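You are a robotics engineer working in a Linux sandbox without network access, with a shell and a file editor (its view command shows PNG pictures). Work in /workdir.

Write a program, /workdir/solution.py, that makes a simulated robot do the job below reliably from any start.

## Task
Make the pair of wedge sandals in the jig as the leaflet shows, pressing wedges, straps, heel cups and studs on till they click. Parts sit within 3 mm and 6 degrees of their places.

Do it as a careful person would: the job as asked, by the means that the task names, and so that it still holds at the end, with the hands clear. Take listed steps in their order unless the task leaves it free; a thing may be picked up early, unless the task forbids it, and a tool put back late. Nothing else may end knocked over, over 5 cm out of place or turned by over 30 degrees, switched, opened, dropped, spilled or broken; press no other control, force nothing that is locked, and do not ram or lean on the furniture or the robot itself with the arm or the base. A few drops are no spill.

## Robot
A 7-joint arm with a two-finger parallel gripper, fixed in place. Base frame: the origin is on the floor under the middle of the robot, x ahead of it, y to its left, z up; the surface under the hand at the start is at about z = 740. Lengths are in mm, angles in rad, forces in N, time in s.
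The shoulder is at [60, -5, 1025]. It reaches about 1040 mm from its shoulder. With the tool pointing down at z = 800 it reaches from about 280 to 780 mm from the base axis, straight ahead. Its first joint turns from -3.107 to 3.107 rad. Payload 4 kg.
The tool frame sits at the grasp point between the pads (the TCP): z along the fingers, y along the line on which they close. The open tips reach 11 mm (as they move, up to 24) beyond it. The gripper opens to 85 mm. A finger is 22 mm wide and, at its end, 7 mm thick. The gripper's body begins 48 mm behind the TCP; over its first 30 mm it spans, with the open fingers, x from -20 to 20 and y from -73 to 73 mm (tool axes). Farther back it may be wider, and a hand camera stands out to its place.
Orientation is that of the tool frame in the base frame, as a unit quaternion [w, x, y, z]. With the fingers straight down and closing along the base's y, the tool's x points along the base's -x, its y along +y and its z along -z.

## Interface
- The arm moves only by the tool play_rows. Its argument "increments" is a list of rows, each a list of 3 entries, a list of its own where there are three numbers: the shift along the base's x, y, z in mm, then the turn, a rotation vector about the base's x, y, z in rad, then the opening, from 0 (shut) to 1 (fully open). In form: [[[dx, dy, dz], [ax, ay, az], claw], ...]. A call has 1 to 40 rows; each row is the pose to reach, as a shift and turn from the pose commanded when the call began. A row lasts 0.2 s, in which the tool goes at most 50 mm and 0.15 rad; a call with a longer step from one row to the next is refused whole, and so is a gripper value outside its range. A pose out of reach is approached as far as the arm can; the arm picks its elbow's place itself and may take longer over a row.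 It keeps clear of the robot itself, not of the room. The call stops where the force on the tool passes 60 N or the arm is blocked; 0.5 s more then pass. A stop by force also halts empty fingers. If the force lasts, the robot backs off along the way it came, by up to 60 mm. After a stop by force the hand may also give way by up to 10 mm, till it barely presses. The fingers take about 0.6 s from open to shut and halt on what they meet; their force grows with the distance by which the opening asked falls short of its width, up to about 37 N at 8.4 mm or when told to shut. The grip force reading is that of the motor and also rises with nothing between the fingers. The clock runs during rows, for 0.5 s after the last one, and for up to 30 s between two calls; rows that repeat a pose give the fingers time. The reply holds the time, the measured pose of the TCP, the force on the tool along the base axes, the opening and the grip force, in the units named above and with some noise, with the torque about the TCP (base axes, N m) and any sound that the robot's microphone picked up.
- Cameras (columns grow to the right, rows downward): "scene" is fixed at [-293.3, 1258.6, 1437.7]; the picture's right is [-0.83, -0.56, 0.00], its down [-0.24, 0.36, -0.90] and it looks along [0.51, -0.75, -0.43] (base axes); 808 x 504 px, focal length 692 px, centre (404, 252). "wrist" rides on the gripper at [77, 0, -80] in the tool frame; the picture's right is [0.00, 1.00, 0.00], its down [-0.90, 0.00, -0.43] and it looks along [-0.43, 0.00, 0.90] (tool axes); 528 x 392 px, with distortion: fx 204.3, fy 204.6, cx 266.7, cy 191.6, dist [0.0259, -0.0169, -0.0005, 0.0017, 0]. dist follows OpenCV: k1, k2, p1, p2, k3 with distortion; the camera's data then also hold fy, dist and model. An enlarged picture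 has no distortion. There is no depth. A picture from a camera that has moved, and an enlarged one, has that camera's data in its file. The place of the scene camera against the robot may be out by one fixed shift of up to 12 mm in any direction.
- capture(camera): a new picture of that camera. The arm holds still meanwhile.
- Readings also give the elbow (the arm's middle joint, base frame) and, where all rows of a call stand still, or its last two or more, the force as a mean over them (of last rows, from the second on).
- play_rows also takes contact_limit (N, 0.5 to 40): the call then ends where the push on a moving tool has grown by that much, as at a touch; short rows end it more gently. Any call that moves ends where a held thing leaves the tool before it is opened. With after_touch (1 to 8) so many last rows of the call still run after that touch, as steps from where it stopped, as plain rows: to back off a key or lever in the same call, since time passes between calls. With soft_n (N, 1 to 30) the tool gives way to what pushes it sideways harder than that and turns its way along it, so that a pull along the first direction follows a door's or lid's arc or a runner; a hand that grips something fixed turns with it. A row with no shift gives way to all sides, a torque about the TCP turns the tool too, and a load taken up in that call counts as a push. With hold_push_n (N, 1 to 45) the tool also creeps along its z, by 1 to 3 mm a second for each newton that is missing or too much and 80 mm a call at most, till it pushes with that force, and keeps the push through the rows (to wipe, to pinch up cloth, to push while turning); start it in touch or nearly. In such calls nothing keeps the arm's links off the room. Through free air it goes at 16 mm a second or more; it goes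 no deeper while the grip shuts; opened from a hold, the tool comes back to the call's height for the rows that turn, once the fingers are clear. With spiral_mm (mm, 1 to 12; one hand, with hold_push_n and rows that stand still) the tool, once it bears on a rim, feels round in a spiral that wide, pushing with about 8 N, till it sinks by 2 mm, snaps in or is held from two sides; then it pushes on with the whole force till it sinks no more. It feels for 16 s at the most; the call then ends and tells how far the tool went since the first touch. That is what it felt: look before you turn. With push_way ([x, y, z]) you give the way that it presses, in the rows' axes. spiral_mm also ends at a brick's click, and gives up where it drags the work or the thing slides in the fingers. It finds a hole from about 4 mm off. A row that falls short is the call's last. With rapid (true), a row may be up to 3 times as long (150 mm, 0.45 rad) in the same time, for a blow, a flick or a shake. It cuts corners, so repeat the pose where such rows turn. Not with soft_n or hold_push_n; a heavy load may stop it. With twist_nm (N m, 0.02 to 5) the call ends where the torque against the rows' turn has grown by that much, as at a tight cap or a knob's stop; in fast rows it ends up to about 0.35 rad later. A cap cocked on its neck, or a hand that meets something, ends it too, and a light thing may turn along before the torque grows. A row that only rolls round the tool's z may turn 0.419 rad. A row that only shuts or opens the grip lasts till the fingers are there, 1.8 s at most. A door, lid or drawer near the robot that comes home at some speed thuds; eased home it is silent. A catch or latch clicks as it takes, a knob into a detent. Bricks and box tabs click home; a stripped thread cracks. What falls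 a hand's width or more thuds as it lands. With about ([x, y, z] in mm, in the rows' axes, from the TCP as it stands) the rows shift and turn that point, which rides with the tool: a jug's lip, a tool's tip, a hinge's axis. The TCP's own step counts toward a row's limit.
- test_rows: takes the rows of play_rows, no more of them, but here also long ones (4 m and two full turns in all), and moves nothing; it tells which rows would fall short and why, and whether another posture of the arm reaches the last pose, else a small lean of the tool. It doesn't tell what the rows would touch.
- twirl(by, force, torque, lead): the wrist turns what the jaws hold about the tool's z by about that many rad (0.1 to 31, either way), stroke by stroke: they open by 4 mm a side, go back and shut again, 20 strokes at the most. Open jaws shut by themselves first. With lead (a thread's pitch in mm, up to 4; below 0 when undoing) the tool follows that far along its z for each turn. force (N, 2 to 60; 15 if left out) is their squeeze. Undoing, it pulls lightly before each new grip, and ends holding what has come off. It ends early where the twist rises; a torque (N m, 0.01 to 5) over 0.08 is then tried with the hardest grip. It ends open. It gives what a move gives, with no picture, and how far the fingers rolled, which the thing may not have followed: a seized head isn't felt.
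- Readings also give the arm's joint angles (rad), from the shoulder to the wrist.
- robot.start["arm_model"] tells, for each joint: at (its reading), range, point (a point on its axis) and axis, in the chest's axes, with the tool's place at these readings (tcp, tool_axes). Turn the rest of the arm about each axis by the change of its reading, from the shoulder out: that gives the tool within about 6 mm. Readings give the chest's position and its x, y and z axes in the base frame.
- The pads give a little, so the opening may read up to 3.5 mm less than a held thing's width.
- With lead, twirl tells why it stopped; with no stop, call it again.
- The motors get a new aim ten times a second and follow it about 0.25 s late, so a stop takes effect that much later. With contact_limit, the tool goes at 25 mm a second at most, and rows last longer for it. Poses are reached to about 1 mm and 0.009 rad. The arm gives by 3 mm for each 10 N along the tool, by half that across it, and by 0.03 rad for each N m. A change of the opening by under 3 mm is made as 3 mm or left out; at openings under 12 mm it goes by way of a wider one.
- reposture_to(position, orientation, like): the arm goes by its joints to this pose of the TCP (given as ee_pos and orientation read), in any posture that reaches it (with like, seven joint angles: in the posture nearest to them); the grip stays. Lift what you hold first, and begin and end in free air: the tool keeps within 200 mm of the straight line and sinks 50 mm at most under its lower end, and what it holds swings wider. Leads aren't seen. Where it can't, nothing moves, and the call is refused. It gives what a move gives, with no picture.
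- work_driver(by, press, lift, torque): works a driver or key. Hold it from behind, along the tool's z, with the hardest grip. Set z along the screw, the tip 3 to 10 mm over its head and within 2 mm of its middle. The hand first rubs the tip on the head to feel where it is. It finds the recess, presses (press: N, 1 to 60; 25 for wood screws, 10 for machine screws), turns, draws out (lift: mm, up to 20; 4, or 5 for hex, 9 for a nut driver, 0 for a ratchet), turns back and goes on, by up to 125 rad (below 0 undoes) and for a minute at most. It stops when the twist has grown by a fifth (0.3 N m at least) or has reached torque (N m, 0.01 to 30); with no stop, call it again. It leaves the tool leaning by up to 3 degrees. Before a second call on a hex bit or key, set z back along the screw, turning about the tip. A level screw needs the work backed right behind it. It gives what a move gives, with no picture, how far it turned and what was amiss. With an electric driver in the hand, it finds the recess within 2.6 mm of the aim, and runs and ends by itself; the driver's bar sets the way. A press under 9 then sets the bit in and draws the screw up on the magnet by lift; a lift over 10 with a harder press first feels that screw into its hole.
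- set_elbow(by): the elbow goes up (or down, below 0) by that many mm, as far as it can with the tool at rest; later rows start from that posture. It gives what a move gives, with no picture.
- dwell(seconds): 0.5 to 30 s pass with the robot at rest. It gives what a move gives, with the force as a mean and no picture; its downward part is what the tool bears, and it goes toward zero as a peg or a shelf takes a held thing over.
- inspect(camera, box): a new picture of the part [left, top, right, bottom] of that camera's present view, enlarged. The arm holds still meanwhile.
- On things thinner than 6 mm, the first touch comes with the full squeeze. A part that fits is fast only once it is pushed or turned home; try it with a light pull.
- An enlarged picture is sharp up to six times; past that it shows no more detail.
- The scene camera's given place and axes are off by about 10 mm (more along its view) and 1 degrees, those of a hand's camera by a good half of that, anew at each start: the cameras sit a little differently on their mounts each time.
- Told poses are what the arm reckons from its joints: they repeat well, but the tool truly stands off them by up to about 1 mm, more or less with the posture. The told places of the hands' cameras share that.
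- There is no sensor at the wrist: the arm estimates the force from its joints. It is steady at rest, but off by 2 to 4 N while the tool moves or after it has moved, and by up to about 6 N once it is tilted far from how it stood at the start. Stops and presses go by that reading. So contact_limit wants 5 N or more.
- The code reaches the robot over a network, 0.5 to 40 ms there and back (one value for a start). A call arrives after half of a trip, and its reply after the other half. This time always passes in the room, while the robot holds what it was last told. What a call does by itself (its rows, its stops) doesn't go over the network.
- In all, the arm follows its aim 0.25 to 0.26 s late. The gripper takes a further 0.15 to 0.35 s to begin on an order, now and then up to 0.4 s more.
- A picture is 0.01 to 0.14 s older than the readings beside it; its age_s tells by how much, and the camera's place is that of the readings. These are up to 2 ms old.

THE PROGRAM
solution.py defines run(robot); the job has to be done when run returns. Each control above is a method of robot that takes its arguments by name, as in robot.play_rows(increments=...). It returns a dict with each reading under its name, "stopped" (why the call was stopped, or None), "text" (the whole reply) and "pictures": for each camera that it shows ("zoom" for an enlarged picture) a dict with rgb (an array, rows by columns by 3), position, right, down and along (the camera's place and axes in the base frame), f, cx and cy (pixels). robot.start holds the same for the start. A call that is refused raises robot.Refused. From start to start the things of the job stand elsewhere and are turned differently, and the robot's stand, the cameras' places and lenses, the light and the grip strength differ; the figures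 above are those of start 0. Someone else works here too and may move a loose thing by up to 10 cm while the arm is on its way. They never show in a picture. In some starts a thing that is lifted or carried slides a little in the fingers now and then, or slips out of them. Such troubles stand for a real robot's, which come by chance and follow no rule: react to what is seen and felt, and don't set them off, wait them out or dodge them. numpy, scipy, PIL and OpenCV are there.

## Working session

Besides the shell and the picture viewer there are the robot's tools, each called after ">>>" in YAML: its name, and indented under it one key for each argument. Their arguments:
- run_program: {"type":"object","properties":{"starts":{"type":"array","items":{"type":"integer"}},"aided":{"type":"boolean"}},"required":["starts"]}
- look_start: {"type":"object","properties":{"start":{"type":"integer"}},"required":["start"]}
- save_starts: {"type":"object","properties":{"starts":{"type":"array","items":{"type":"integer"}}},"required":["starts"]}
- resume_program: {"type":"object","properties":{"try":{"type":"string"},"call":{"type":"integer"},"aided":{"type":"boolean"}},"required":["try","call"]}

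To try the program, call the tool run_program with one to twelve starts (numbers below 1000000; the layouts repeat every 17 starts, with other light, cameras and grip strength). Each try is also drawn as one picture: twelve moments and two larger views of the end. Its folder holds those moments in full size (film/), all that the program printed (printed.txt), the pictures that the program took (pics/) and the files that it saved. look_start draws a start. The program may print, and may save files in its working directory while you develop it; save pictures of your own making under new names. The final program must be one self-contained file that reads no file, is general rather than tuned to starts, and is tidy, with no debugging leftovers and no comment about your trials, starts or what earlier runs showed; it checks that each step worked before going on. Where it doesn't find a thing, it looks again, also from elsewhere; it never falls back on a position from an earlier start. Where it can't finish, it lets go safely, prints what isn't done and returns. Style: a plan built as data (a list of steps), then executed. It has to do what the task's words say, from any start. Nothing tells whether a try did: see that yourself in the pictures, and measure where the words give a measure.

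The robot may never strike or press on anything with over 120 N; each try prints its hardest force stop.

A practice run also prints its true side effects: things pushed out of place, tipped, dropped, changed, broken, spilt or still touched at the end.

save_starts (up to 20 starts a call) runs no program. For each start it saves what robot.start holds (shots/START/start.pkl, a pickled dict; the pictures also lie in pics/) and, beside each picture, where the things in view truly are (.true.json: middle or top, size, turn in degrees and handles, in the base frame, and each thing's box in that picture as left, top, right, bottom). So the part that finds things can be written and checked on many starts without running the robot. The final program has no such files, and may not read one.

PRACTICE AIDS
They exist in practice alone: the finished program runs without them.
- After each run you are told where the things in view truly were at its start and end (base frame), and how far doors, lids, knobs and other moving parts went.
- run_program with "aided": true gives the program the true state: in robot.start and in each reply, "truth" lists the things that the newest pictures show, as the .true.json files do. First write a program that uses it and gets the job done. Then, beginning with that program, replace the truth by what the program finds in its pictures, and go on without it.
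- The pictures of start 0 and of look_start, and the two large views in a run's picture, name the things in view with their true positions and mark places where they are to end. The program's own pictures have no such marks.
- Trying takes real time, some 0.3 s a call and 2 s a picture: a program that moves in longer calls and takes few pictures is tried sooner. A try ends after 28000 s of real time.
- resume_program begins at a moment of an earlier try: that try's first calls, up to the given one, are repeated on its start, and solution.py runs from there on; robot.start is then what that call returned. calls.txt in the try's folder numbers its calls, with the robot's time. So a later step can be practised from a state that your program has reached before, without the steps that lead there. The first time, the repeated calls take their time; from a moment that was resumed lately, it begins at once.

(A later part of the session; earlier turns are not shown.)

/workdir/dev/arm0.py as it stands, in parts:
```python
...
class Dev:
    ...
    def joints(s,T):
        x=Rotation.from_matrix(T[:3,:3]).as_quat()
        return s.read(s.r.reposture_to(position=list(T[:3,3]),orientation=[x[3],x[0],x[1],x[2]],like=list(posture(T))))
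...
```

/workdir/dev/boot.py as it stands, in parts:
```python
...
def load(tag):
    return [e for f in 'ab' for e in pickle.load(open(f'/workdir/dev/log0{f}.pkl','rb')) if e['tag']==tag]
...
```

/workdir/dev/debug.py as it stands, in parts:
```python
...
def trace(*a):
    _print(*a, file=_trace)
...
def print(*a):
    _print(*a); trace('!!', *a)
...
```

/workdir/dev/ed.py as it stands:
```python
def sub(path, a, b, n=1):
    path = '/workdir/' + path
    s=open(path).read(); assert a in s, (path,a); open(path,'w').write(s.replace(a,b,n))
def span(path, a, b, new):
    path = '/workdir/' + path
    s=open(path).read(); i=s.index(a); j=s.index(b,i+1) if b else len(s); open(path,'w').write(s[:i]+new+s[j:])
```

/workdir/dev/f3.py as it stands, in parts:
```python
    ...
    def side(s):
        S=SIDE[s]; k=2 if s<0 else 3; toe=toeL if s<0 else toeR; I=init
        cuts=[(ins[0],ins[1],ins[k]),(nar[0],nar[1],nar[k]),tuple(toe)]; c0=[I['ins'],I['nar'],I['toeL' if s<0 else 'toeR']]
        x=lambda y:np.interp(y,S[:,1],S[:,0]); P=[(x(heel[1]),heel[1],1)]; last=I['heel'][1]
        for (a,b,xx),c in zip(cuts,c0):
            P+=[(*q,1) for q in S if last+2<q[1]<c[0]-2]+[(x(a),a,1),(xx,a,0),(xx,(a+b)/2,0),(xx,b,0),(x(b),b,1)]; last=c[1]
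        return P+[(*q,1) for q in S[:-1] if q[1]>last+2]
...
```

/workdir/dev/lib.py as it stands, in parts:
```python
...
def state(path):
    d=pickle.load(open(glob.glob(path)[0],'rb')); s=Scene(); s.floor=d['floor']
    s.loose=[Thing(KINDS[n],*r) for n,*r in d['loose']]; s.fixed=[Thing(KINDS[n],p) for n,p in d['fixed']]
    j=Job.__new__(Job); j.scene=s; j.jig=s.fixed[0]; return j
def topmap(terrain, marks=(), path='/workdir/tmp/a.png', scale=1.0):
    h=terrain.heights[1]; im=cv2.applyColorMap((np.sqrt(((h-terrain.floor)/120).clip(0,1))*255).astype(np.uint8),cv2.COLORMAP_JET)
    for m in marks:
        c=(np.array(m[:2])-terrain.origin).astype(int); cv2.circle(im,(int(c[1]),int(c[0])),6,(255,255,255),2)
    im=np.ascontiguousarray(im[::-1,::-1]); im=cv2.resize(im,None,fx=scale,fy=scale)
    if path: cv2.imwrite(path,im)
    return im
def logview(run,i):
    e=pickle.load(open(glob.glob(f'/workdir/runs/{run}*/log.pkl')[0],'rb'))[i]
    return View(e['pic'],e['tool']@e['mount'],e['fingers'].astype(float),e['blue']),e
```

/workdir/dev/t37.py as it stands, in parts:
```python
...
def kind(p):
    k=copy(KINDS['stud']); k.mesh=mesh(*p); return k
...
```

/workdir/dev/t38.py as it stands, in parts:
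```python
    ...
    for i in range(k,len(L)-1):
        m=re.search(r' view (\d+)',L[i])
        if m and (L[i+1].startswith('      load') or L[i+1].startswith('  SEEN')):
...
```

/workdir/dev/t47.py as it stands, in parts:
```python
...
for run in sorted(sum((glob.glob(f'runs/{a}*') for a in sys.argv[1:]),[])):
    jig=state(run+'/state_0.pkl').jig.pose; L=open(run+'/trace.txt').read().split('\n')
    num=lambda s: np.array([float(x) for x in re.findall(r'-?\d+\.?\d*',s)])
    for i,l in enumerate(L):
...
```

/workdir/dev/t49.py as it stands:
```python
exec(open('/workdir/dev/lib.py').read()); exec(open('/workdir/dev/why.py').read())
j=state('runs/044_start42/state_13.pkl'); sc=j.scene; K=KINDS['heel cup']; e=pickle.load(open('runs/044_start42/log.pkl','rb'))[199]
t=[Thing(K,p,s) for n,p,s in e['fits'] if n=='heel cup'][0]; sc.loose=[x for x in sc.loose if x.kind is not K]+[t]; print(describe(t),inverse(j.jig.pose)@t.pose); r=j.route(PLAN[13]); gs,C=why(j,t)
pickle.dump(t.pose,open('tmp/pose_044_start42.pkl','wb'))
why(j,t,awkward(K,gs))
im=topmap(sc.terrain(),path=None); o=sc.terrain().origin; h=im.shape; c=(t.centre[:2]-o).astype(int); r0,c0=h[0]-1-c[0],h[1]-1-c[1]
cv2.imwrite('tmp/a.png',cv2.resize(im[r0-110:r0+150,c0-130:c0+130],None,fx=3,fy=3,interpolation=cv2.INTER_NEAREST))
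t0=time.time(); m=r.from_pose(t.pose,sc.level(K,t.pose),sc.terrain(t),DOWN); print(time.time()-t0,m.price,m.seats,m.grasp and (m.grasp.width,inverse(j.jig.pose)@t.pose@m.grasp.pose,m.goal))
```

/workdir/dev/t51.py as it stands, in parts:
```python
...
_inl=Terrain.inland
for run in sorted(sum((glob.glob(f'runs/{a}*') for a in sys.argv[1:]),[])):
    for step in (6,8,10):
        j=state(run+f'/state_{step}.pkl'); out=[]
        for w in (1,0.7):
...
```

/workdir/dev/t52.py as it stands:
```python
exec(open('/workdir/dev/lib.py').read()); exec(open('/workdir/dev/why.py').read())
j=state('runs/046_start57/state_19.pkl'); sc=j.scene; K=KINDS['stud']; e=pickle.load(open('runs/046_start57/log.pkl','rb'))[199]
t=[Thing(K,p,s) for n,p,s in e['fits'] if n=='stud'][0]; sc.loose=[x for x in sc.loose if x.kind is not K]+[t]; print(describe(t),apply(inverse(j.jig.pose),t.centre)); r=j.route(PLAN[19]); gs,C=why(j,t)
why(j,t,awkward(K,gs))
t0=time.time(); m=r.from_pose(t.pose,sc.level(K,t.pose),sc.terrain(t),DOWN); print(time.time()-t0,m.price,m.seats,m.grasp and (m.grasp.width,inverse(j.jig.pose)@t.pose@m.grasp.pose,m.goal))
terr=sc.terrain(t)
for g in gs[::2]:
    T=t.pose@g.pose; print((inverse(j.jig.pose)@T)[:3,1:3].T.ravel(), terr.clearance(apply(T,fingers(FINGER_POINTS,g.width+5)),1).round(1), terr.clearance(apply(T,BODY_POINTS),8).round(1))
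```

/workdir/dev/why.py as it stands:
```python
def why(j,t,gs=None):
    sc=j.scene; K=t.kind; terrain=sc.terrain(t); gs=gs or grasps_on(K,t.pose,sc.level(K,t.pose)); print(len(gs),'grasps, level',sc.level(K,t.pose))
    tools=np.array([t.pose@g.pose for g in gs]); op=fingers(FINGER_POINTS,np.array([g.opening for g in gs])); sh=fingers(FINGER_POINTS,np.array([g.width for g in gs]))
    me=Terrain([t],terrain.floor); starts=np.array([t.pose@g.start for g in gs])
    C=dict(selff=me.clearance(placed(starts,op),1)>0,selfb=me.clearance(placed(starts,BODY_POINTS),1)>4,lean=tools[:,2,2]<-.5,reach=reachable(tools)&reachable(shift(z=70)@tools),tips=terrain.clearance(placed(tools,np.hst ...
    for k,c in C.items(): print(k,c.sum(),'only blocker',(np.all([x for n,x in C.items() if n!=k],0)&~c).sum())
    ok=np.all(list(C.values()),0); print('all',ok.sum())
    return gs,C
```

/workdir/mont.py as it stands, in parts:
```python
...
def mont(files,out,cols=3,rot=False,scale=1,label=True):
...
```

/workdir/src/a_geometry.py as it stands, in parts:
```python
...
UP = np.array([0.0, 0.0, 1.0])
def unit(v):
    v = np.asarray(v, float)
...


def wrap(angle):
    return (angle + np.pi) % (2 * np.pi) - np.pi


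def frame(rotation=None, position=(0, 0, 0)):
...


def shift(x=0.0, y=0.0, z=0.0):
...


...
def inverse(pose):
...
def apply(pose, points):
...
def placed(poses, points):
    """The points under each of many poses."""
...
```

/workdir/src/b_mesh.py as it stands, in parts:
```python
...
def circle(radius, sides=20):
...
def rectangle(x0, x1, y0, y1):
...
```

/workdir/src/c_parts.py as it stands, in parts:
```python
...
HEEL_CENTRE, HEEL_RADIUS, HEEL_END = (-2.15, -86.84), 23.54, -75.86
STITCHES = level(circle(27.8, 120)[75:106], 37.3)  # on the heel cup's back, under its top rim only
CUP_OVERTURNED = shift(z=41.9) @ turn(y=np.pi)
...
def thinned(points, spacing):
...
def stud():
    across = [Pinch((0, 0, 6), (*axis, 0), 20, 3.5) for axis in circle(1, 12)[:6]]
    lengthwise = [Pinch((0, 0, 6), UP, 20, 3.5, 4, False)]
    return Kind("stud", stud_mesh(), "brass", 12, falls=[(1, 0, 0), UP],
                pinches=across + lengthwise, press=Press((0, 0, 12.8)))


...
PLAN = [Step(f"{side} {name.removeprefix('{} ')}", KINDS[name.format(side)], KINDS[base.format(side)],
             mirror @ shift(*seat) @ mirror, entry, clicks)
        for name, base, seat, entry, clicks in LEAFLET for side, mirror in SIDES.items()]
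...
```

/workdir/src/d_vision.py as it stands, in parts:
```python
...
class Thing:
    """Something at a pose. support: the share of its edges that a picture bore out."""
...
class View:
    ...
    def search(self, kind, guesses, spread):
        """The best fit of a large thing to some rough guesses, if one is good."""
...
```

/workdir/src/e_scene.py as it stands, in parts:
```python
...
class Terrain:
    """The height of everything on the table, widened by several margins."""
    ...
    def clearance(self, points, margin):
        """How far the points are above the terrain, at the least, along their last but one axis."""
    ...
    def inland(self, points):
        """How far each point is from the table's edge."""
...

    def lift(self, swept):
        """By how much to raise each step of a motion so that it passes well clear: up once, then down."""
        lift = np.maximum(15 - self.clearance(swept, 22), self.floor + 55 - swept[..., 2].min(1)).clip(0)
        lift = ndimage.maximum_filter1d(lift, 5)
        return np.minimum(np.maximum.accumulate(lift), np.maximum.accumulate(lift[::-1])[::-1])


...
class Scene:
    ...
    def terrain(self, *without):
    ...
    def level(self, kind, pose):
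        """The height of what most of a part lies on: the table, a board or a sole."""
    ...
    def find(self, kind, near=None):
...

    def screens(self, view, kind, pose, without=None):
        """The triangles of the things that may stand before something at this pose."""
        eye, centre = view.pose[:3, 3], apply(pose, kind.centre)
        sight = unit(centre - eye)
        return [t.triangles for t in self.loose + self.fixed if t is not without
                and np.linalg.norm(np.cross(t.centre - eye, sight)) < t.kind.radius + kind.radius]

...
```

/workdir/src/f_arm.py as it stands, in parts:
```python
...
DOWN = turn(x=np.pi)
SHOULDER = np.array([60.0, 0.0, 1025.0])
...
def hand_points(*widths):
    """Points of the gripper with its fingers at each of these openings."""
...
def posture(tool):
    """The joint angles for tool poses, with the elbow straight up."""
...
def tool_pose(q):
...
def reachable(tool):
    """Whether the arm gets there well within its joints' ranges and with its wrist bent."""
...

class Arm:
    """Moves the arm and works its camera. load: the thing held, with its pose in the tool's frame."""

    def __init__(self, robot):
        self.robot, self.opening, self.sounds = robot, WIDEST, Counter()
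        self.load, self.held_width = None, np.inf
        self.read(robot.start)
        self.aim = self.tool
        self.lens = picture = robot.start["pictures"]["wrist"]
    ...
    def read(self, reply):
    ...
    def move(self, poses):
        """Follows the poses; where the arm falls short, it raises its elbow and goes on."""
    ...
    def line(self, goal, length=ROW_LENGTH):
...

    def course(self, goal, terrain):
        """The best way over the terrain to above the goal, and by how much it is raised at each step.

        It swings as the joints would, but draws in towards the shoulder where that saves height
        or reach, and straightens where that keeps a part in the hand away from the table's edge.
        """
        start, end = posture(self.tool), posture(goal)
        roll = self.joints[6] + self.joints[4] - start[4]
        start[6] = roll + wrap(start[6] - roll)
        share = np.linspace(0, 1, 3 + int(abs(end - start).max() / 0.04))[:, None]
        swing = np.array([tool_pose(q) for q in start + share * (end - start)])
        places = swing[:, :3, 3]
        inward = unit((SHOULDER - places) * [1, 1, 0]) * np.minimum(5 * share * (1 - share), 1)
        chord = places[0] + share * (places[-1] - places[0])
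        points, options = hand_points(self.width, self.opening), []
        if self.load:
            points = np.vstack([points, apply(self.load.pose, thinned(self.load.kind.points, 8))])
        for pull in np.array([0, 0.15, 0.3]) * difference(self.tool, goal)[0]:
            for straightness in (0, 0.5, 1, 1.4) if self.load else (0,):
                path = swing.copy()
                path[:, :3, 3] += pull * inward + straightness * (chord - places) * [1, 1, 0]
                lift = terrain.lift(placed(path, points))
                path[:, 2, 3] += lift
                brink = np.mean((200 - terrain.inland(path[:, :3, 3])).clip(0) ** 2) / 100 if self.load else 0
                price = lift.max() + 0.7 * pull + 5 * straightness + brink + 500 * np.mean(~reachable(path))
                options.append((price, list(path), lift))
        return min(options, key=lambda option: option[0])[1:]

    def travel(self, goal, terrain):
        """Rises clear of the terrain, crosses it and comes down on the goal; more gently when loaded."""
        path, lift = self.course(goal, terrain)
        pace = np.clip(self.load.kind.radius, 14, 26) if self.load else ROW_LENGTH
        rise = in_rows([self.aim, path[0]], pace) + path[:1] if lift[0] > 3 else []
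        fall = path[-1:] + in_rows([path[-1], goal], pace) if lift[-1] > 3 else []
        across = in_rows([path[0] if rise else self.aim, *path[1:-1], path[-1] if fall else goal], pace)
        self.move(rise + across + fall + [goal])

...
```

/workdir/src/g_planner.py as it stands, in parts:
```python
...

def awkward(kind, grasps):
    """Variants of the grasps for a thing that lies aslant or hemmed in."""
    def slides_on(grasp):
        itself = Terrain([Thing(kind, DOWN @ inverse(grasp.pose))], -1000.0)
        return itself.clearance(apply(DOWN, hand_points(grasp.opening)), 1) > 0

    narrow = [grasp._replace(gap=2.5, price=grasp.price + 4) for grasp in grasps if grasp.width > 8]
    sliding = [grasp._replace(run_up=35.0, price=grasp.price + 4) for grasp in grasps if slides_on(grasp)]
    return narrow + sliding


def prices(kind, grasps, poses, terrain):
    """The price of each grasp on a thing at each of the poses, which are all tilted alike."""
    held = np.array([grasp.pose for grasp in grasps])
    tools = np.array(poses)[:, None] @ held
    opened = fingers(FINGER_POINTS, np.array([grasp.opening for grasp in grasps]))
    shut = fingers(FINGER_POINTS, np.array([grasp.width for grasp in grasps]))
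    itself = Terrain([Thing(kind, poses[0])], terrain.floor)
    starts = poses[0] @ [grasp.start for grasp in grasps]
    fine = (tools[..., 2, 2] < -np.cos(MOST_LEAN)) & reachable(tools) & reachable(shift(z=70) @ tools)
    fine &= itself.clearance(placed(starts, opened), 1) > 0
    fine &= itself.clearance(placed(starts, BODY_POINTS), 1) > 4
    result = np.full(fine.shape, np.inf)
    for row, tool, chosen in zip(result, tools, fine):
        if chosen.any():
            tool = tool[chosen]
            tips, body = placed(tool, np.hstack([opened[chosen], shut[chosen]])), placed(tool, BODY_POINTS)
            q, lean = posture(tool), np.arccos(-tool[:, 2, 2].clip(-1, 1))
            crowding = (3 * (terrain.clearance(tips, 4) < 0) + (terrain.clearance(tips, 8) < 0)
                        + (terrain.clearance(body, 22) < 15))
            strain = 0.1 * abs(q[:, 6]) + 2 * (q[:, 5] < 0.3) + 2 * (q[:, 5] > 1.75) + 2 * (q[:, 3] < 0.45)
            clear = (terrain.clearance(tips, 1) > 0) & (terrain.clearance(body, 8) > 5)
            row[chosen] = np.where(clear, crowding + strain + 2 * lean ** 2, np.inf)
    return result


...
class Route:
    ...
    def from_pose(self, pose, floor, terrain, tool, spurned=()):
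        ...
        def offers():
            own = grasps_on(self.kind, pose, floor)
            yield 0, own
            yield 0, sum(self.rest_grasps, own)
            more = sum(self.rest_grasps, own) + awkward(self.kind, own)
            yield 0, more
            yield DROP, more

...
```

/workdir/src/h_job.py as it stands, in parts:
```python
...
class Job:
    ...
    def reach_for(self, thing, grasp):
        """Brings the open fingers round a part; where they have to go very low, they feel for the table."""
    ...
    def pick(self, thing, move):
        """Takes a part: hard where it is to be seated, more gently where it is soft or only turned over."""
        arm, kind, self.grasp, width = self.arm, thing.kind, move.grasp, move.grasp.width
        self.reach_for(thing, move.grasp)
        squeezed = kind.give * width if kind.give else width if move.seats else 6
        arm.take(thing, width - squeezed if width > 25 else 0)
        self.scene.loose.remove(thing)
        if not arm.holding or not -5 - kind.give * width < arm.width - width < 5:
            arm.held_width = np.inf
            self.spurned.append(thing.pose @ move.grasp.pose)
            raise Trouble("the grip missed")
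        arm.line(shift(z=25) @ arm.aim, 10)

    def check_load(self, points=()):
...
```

```bash
cd /workdir; cat > tmp/e.py <<'EOF'
exec(open('/workdir/dev/ed.py').read())
P,V,S,A,G,J=['src/'+n+'.py' for n in 'c_parts d_vision e_scene f_arm g_planner h_job'.split()]
span(G,'def awkward(','def prices(','''def awkward(kind, pose, grasps):
    """Variants of the grasps for a thing that lies aslant or hemmed in."""
    def slides_on(grasp):
        itself = Terrain([Thing(kind, DOWN @ inverse(grasp.pose))], -1000.0)
        return itself.clearance(apply(DOWN, hand_points(grasp.opening)), 1) > 0

    def off_centre(grasp, by):
        tool = pose @ grasp.pose
        return grasp._replace(pose=inverse(pose) @ shift(*by * unit(np.cross(tool[:3, 1], UP))) @ tool)

    narrow = [grasp._replace(gap=2.5, price=grasp.price + 4) for grasp in grasps if grasp.width > 8]
    steep = [grasp._replace(price=grasp.price + 4) for grasp in narrow if (pose @ grasp.pose)[2, 2] < -0.95]
    sliding = [grasp._replace(run_up=35.0, price=grasp.price + 4) for grasp in grasps if slides_on(grasp)]
    return narrow + sliding + [off_centre(grasp, by) for grasp in steep for by in (-8, -4, 4, 8)]


''')
sub(G,'awkward(self.kind, own)','awkward(self.kind, pose, own)')
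EOF
python3 tmp/e.py; sed -i 's/awkward(K,gs)/awkward(K,t.pose,gs)/' dev/t52.py dev/t49.py; python3 dev/t52.py | head -26
```

```text
stud             c=[391.9 486.6 756.2] yaw=-2.7 tilt=0.0 sup=0.90 seen=1.00 [-16.96 112.85   6.46]
132 grasps, level 749.7110552269163
selff 132 only blocker 0
selfb 120 only blocker 0
lean 132 only blocker 0
reach 82 only blocker 0
tips 0 only blocker 5
body 25 only blocker 0
all 0
408 grasps, level 749.7110552269163
selff 404 only blocker 0
selfb 396 only blocker 0
lean 408 only blocker 0
reach 292 only blocker 0
tips 16 only blocker 22
body 69 only blocker 15
all 1
0.35027408599853516 15.831154042116959 True (np.float64(14.899999999999991), array([[  0.72,   0.67,  -0.17,  -8.91],
       [  0.66,  -0.74,  -0.15, 120.16],
       [ -0.23,  -0.  ,  -0.97,  26.95],
       [  0.  ,   0.  ,   0.  ,   1.  ]]), array([[  0.97,   0.24,  -0.  , 407.87],
       [ -0.24,   0.97,  -0.  , 400.17],
       [  0.  ,   0.  ,   1.  , 833.93],
       [  0.  ,   0.  ,   0.  ,   1.  ]]))
[ 0.74  0.67 -0.   -0.   -0.   -1.  ] -31.8 -18.0
[ 0.74  0.67 -0.   -0.15  0.17 -0.97] -33.8 -15.5
```

```bash
cd /workdir; cat > tmp/e.py <<'EOF'
exec(open('/workdir/dev/ed.py').read())
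P,V,S,A,G,J=['src/'+n+'.py' for n in 'c_parts d_vision e_scene f_arm g_planner h_job'.split()]
sub(P,'for axis in circle(1, 12)[:6]]','for axis in circle(1, 24)[:12]]')
sub(S,'''    def lift(self, swept):
        """By how much to raise each step of a motion so that it passes well clear: up once, then down."""
        lift = np.maximum(15 - self.clearance(swept, 22), self.floor + 55 - swept[..., 2].min(1)).clip(0)
''','''    def lift(self, swept, least):
        """By how much to raise each step of a motion so that it passes well clear: up once, then down.

        least: how high it stays over the bare table.
        """
        lift = np.maximum(15 - self.clearance(swept, 22), self.floor + least - swept[..., 2].min(1)).clip(0)
''')
sub(S,'''    def screens(self, view''','''    def way_out(self, thing):
        """The least level shift that gets a part out from under the straps of the sandals."""
        arches = Terrain([t for t in self.fixed if t.kind.pinches and not t.kind.solid], self.floor - 50)
        shifts = level(np.vstack([[0, 0]] + [circle(radius, 16) for radius in range(6, 49, 6)]), 0)
        points = apply(thing.pose, thinned(thing.kind.points, 2)) + shifts[:, None] + 4 * UP
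        hooked, blocked = arches.clearance(points, 1) < 0, (-self.terrain(thing).clearance(points, 1)).clip(0)
        return shifts[np.argmin(np.linalg.norm(shifts, axis=1) + 100 * hooked + 3 * blocked) * hooked[0]]

    def screens(self, view''')
sub(J,'''        self.reach_for(thing, move.grasp)
''','''        self.reach_for(thing, move.grasp)
        way_out = self.scene.way_out(thing)
''')
sub(J,'''        arm.line(shift(z=25) @ arm.aim, 10)
''','''        if way_out.any():
            arm.line(shift(*way_out + 3 * UP) @ arm.aim, 5)
        arm.line(shift(z=25) @ arm.aim, 10)
''')
span(A,'    def course(','    def travel(','''    def course(self, goal, terrain):
        """The best way over the terrain to above the goal, and by how much it is raised at each step.

        A part in the hand is kept low and away from the table's edge, in case it slips out.
        """
        start, end = posture(self.tool), posture(goal)
        roll = self.joints[6] + self.joints[4] - start[4]
        start[6] = roll + wrap(start[6] - roll)
        count = 3 + int(abs(end - start).max() / (0.02 if self.load else 0.04))
        swing = np.array([tool_pose(q) for q in np.linspace(start, end, count)])
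        points, options = hand_points(self.width, self.opening), []
        if self.load:
            points = np.vstack([points, apply(self.load.pose, thinned(self.load.kind.points, 8))])
        for price, places in tracks(swing[:, :3, 3], bool(self.load)):
            path = swing.copy()
            path[:, :3, 3] = places
            lift = terrain.lift(placed(path, points), 30 if self.load else 55)
            path[:, 2, 3] += lift
            if self.load:
                price += path[:, 2, 3].mean() + np.mean((200 - terrain.inland(places)).clip(0) ** 2) / 100
            options.append((price + lift.max() + 500 * np.mean(~reachable(path)), list(path), lift))
        return min(options, key=lambda option: option[0])[1:]

''')
sub(A,'''class Arm:''','''def tracks(swing, loaded):
    """Ways between the ends of a swing of the joints, each with its price.

    They are drawn in towards the shoulder; for a load also straightened, or led round by either side.
    """
    share, way = np.linspace(0, 1, len(swing))[:, None], swing[-1] - swing[0]
    inward = unit((SHOULDER - swing) * [1, 1, 0]) * np.minimum(5 * share * (1 - share), 1)
    for pull in np.array([0, 0.15, 0.3]) * np.linalg.norm(way):
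        for straightness in (0, 0.5, 1) if loaded else (0,):
            yield 0.7 * pull, swing + pull * inward + straightness * (swing[0] + share * way - swing)
    for aside in (-150, -90, 90, 150) if loaded and np.linalg.norm(way[:2]) > 150 else ():
        ramp = abs(aside) / (np.linalg.norm(way) + 2 * abs(aside))
        along = np.interp(share, [ramp, 1 - ramp], [0, 1])
        out = np.interp(share, [0, ramp, 1 - ramp, 1], [0, aside, aside, 0])
        yield 0.3 * abs(aside), swing[0] + along * way + out * unit(np.cross(way, UP))


class Arm:''')
EOF
python3 tmp/e.py
cat > dev/t50.py <<'EOF'
# loaded travel paths, drawn in the jig's frame
exec(open('/workdir/dev/lib.py').read()); import re
ims=[]
for run in sorted(sum((glob.glob(f'runs/{a}*') for a in sys.argv[1:]),[])):
    LOG=pickle.load(open(run+'/log.pkl','rb')); L=open(run+'/trace.txt').read().split('\n'); step=0; last=None; picked=False
    im=np.zeros((620,1320,3),np.uint8); px=lambda p: (int(660+p[0]),int(440-p[1])); cv2.rectangle(im,px((-648,-166)),px((648,500)),(90,60,30),-1); cv2.rectangle(im,px((-121,-129)),px((121,129)),(60,110,140),-1)
    for i,l in enumerate(L):
        if l.startswith('STEP'): step=int(l.split()[1]); j=state(run+f'/state_{step}.pkl'); terr=None
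        if 'PICK' in l: picked=True; g=np.array([float(x) for x in re.findall(r'-?\d+\.?\d*',l.split('goal=')[1])]); cen=np.array([float(x) for x in re.findall(r'-?\d+\.?\d*',l.split('c=')[1].split(']')[0])])
        m=re.search(r'view (\d+)',l)
        if m:
            e=LOG[int(m[1])]
            if picked and L[i+1].strip().startswith('load') and last is not None:
                picked=False; K=PLAN[step].kind; f=e['fits'][-1]
                terr=j.scene.terrain(*[t for t in j.scene.find(K) if K.name!='heel cup' or np.linalg.norm(t.centre-cen)<30])
                a=Arm.__new__(Arm); a.tool=frame(last['tool'][:3,:3],g+[0,0,25]); a.joints=last['q']; a.width=e['width']; a.opening=e['width']; 
                a.load=Thing(K,inverse(e['tool'])@f[1]); t0=time.time(); p1,l1=a.course(e['tool'],terr); p1=np.array(p1)
                low=placed(p1@a.load.pose,K.corners)[...,2].min(1)-740; xy=apply(inverse(j.jig.pose),p1[:,:3,3])
                for u,v,h in zip(xy,xy[1:],low): cv2.line(im,px(u),px(v),(0,int(255-np.clip(h-30,0,100)*2.5),int(np.clip(h-30,0,50)*5)),2)
                cv2.putText(im,str(step),px(xy[0]),0,.5,(255,255,255))
                bad=(~reachable(p1)).sum(); dq=abs(np.diff(posture(p1),axis=0)).max()
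                if bad or dq>0.12 or K.name=='heel cup': print(run[5:],step,K.name,'unreach',bad,'of',len(p1),'low',low.mean().round(),low.max().round(),'dq',dq.round(2),f'{time.time()-t0:.2f}s')
            last=e
    ims.append(im)
mont(ims,'/workdir/tmp/a.png',2,scale=0.7)
EOF
python3 dev/t50.py 042_start20 042_start25 042_start22 042_start27 046_start57
```

```text
042_start20 12 heel cup unreach 0 of 48 low 57.0 79.0 dq 0.05 0.05s
042_start20 13 heel cup unreach 0 of 47 low 30.0 30.0 dq 0.03 0.05s
042_start20 13 heel cup unreach 0 of 45 low 85.0 129.0 dq 0.07 0.05s
042_start20 15 large flower unreach 0 of 37 low 72.0 116.0 dq 0.13 0.04s
042_start25 7 right toe strap unreach 9 of 87 low 31.0 32.0 dq 0.03 0.07s
042_start25 12 heel cup unreach 0 of 45 low 105.0 131.0 dq 0.04 0.05s
042_start25 13 heel cup unreach 0 of 70 low 61.0 81.0 dq 0.05 0.08s
042_start25 19 stud unreach 0 of 50 low 46.0 123.0 dq 0.36 0.05s
042_start27 12 heel cup unreach 0 of 84 low 53.0 79.0 dq 0.04 0.09s
042_start27 13 heel cup unreach 0 of 47 low 29.0 29.0 dq 0.02 0.05s
042_start27 13 heel cup unreach 0 of 90 low 79.0 128.0 dq 0.05 0.10s
046_start57 6 left toe strap unreach 0 of 111 low 51.0 69.0 dq 0.13 0.13s
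046_start57 12 heel cup unreach 0 of 50 low 106.0 131.0 dq 0.03 0.05s
046_start57 13 heel cup unreach 0 of 51 low 81.0 126.0 dq 0.06 0.05s
046_start57 13 heel cup unreach 0 of 141 low 29.0 30.0 dq 0.02 0.11s
046_start57 13 heel cup unreach 0 of 85 low 31.0 32.0 dq 0.03 0.06s
046_start57 13 heel cup unreach 0 of 98 low 91.0 131.0 dq 0.05 0.09s
```

View /workdir/tmp/a.png

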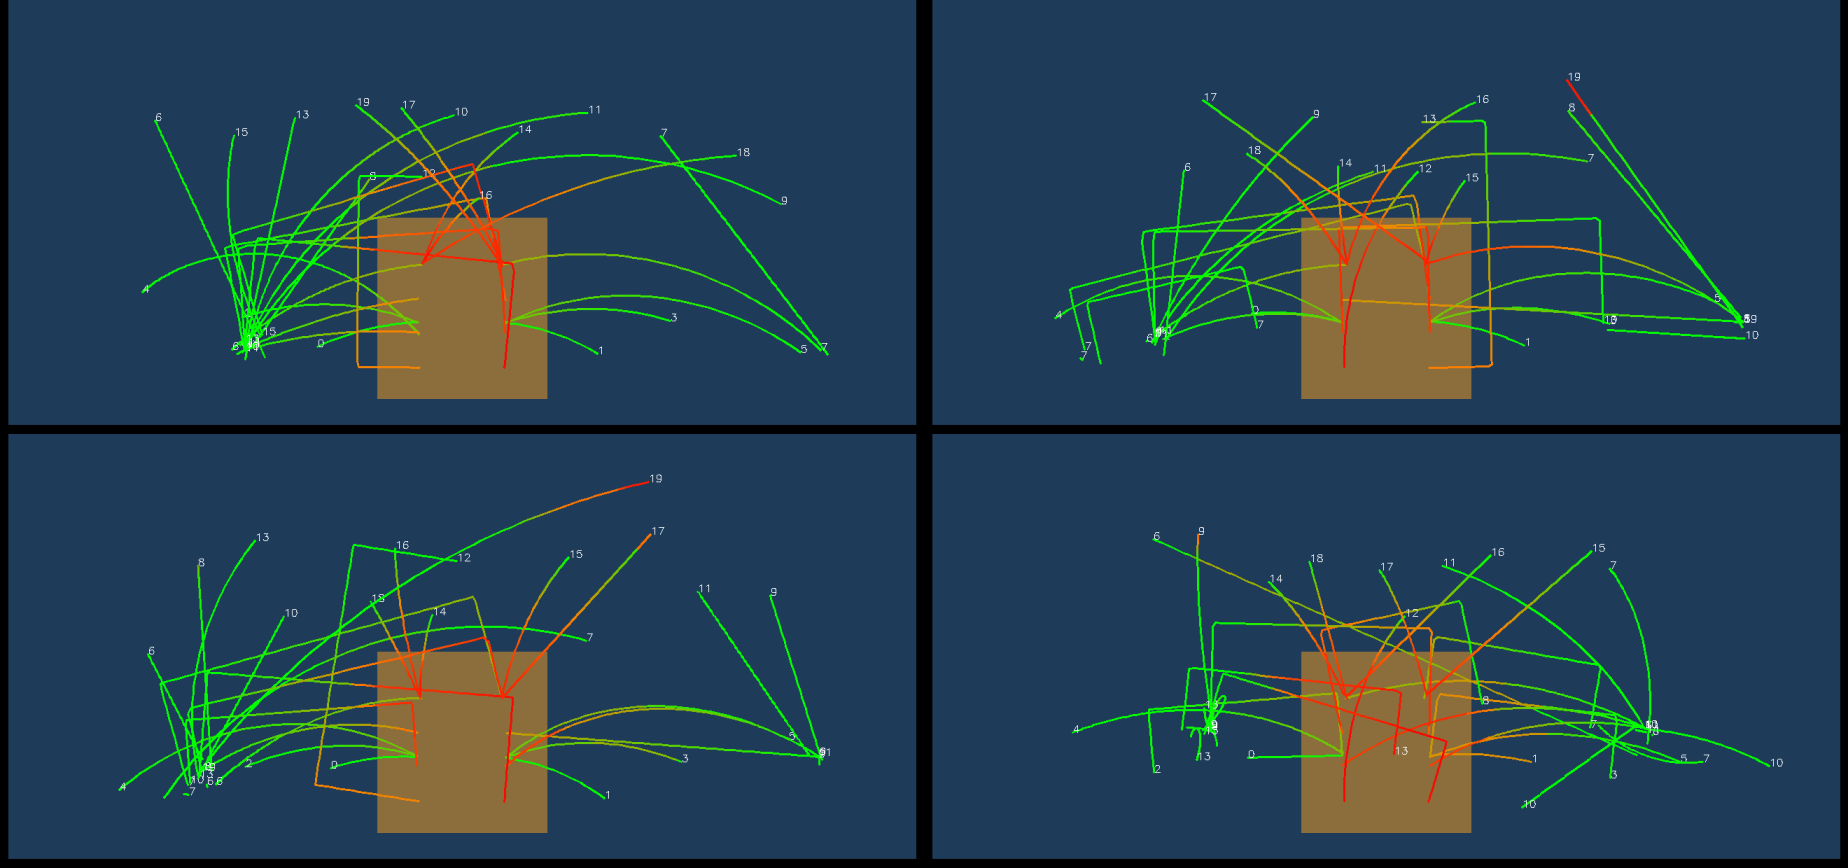

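```bash
cd /workdir; cat > tmp/e.py <<'EOF'
exec(open('/workdir/dev/ed.py').read())
P,V,S,A,G,J=['src/'+n+'.py' for n in 'c_parts d_vision e_scene f_arm g_planner h_job'.split()]
sub(A,'''                price += path[:, 2, 3].mean() + np.mean((200 - terrain.inland(places)).clip(0) ** 2) / 100
''','''                price += terrain.hazard(placed(path @ self.load.pose, self.load.kind.corners))
''')
sub(A,'''        yield 0.3 * abs(aside), swing[0]''','''        yield 0, swing[0]''')
sub(A,'(-150, -90, 90, 150) if','(-220, -150, -90, 90, 150, 220) if')
sub(S,'''    def lift(self, swept, least):''','''    def hazard(self, swept):
        """A price for carrying a part along: a fall is worse from high up, near the edge or onto things."""
        centres, height = swept.mean(1), swept[..., 2].min(1) - self.floor
        over_things = self.clearance(swept, 22) < height - 25
        risk = 0.2 + 0.3 * over_things + 3 * np.exp(-self.inland(centres) / (0.6 * height + 20))
        return np.linalg.norm(np.diff(centres, axis=0), axis=1) @ risk[1:]

    def lift(self, swept, least):''')
EOF
python3 tmp/e.py; python3 dev/t50.py 042_start20 042_start25 046_start55 046_start57
```

```text
042_start20 12 heel cup unreach 0 of 48 low 57.0 79.0 dq 0.05 0.07s
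042_start20 13 heel cup unreach 0 of 47 low 30.0 30.0 dq 0.02 0.07s
042_start20 13 heel cup unreach 0 of 45 low 70.0 129.0 dq 0.14 0.06s
042_start20 15 large flower unreach 0 of 37 low 72.0 116.0 dq 0.13 0.06s
042_start25 7 right toe strap unreach 9 of 87 low 31.0 32.0 dq 0.03 0.08s
042_start25 12 heel cup unreach 0 of 45 low 105.0 131.0 dq 0.04 0.07s
042_start25 13 heel cup unreach 0 of 70 low 103.0 130.0 dq 0.03 0.10s
042_start25 19 stud unreach 0 of 50 low 46.0 123.0 dq 0.36 0.06s
046_start55 12 heel cup unreach 0 of 79 low 84.0 130.0 dq 0.03 0.11s
046_start55 12 heel cup unreach 0 of 8 low 124.0 131.0 dq 0.11 0.01s
046_start55 13 heel cup unreach 0 of 45 low 95.0 132.0 dq 0.06 0.07s
046_start57 6 left toe strap unreach 0 of 111 low 51.0 69.0 dq 0.13 0.17s
046_start57 12 heel cup unreach 0 of 50 low 106.0 131.0 dq 0.03 0.07s
046_start57 13 heel cup unreach 0 of 51 low 94.0 133.0 dq 0.04 0.08s
046_start57 13 heel cup unreach 0 of 141 low 29.0 30.0 dq 0.02 0.12s
046_start57 13 heel cup unreach 0 of 85 low 31.0 32.0 dq 0.03 0.07s
046_start57 13 heel cup unreach 0 of 98 low 102.0 130.0 dq 0.07 0.14s
```

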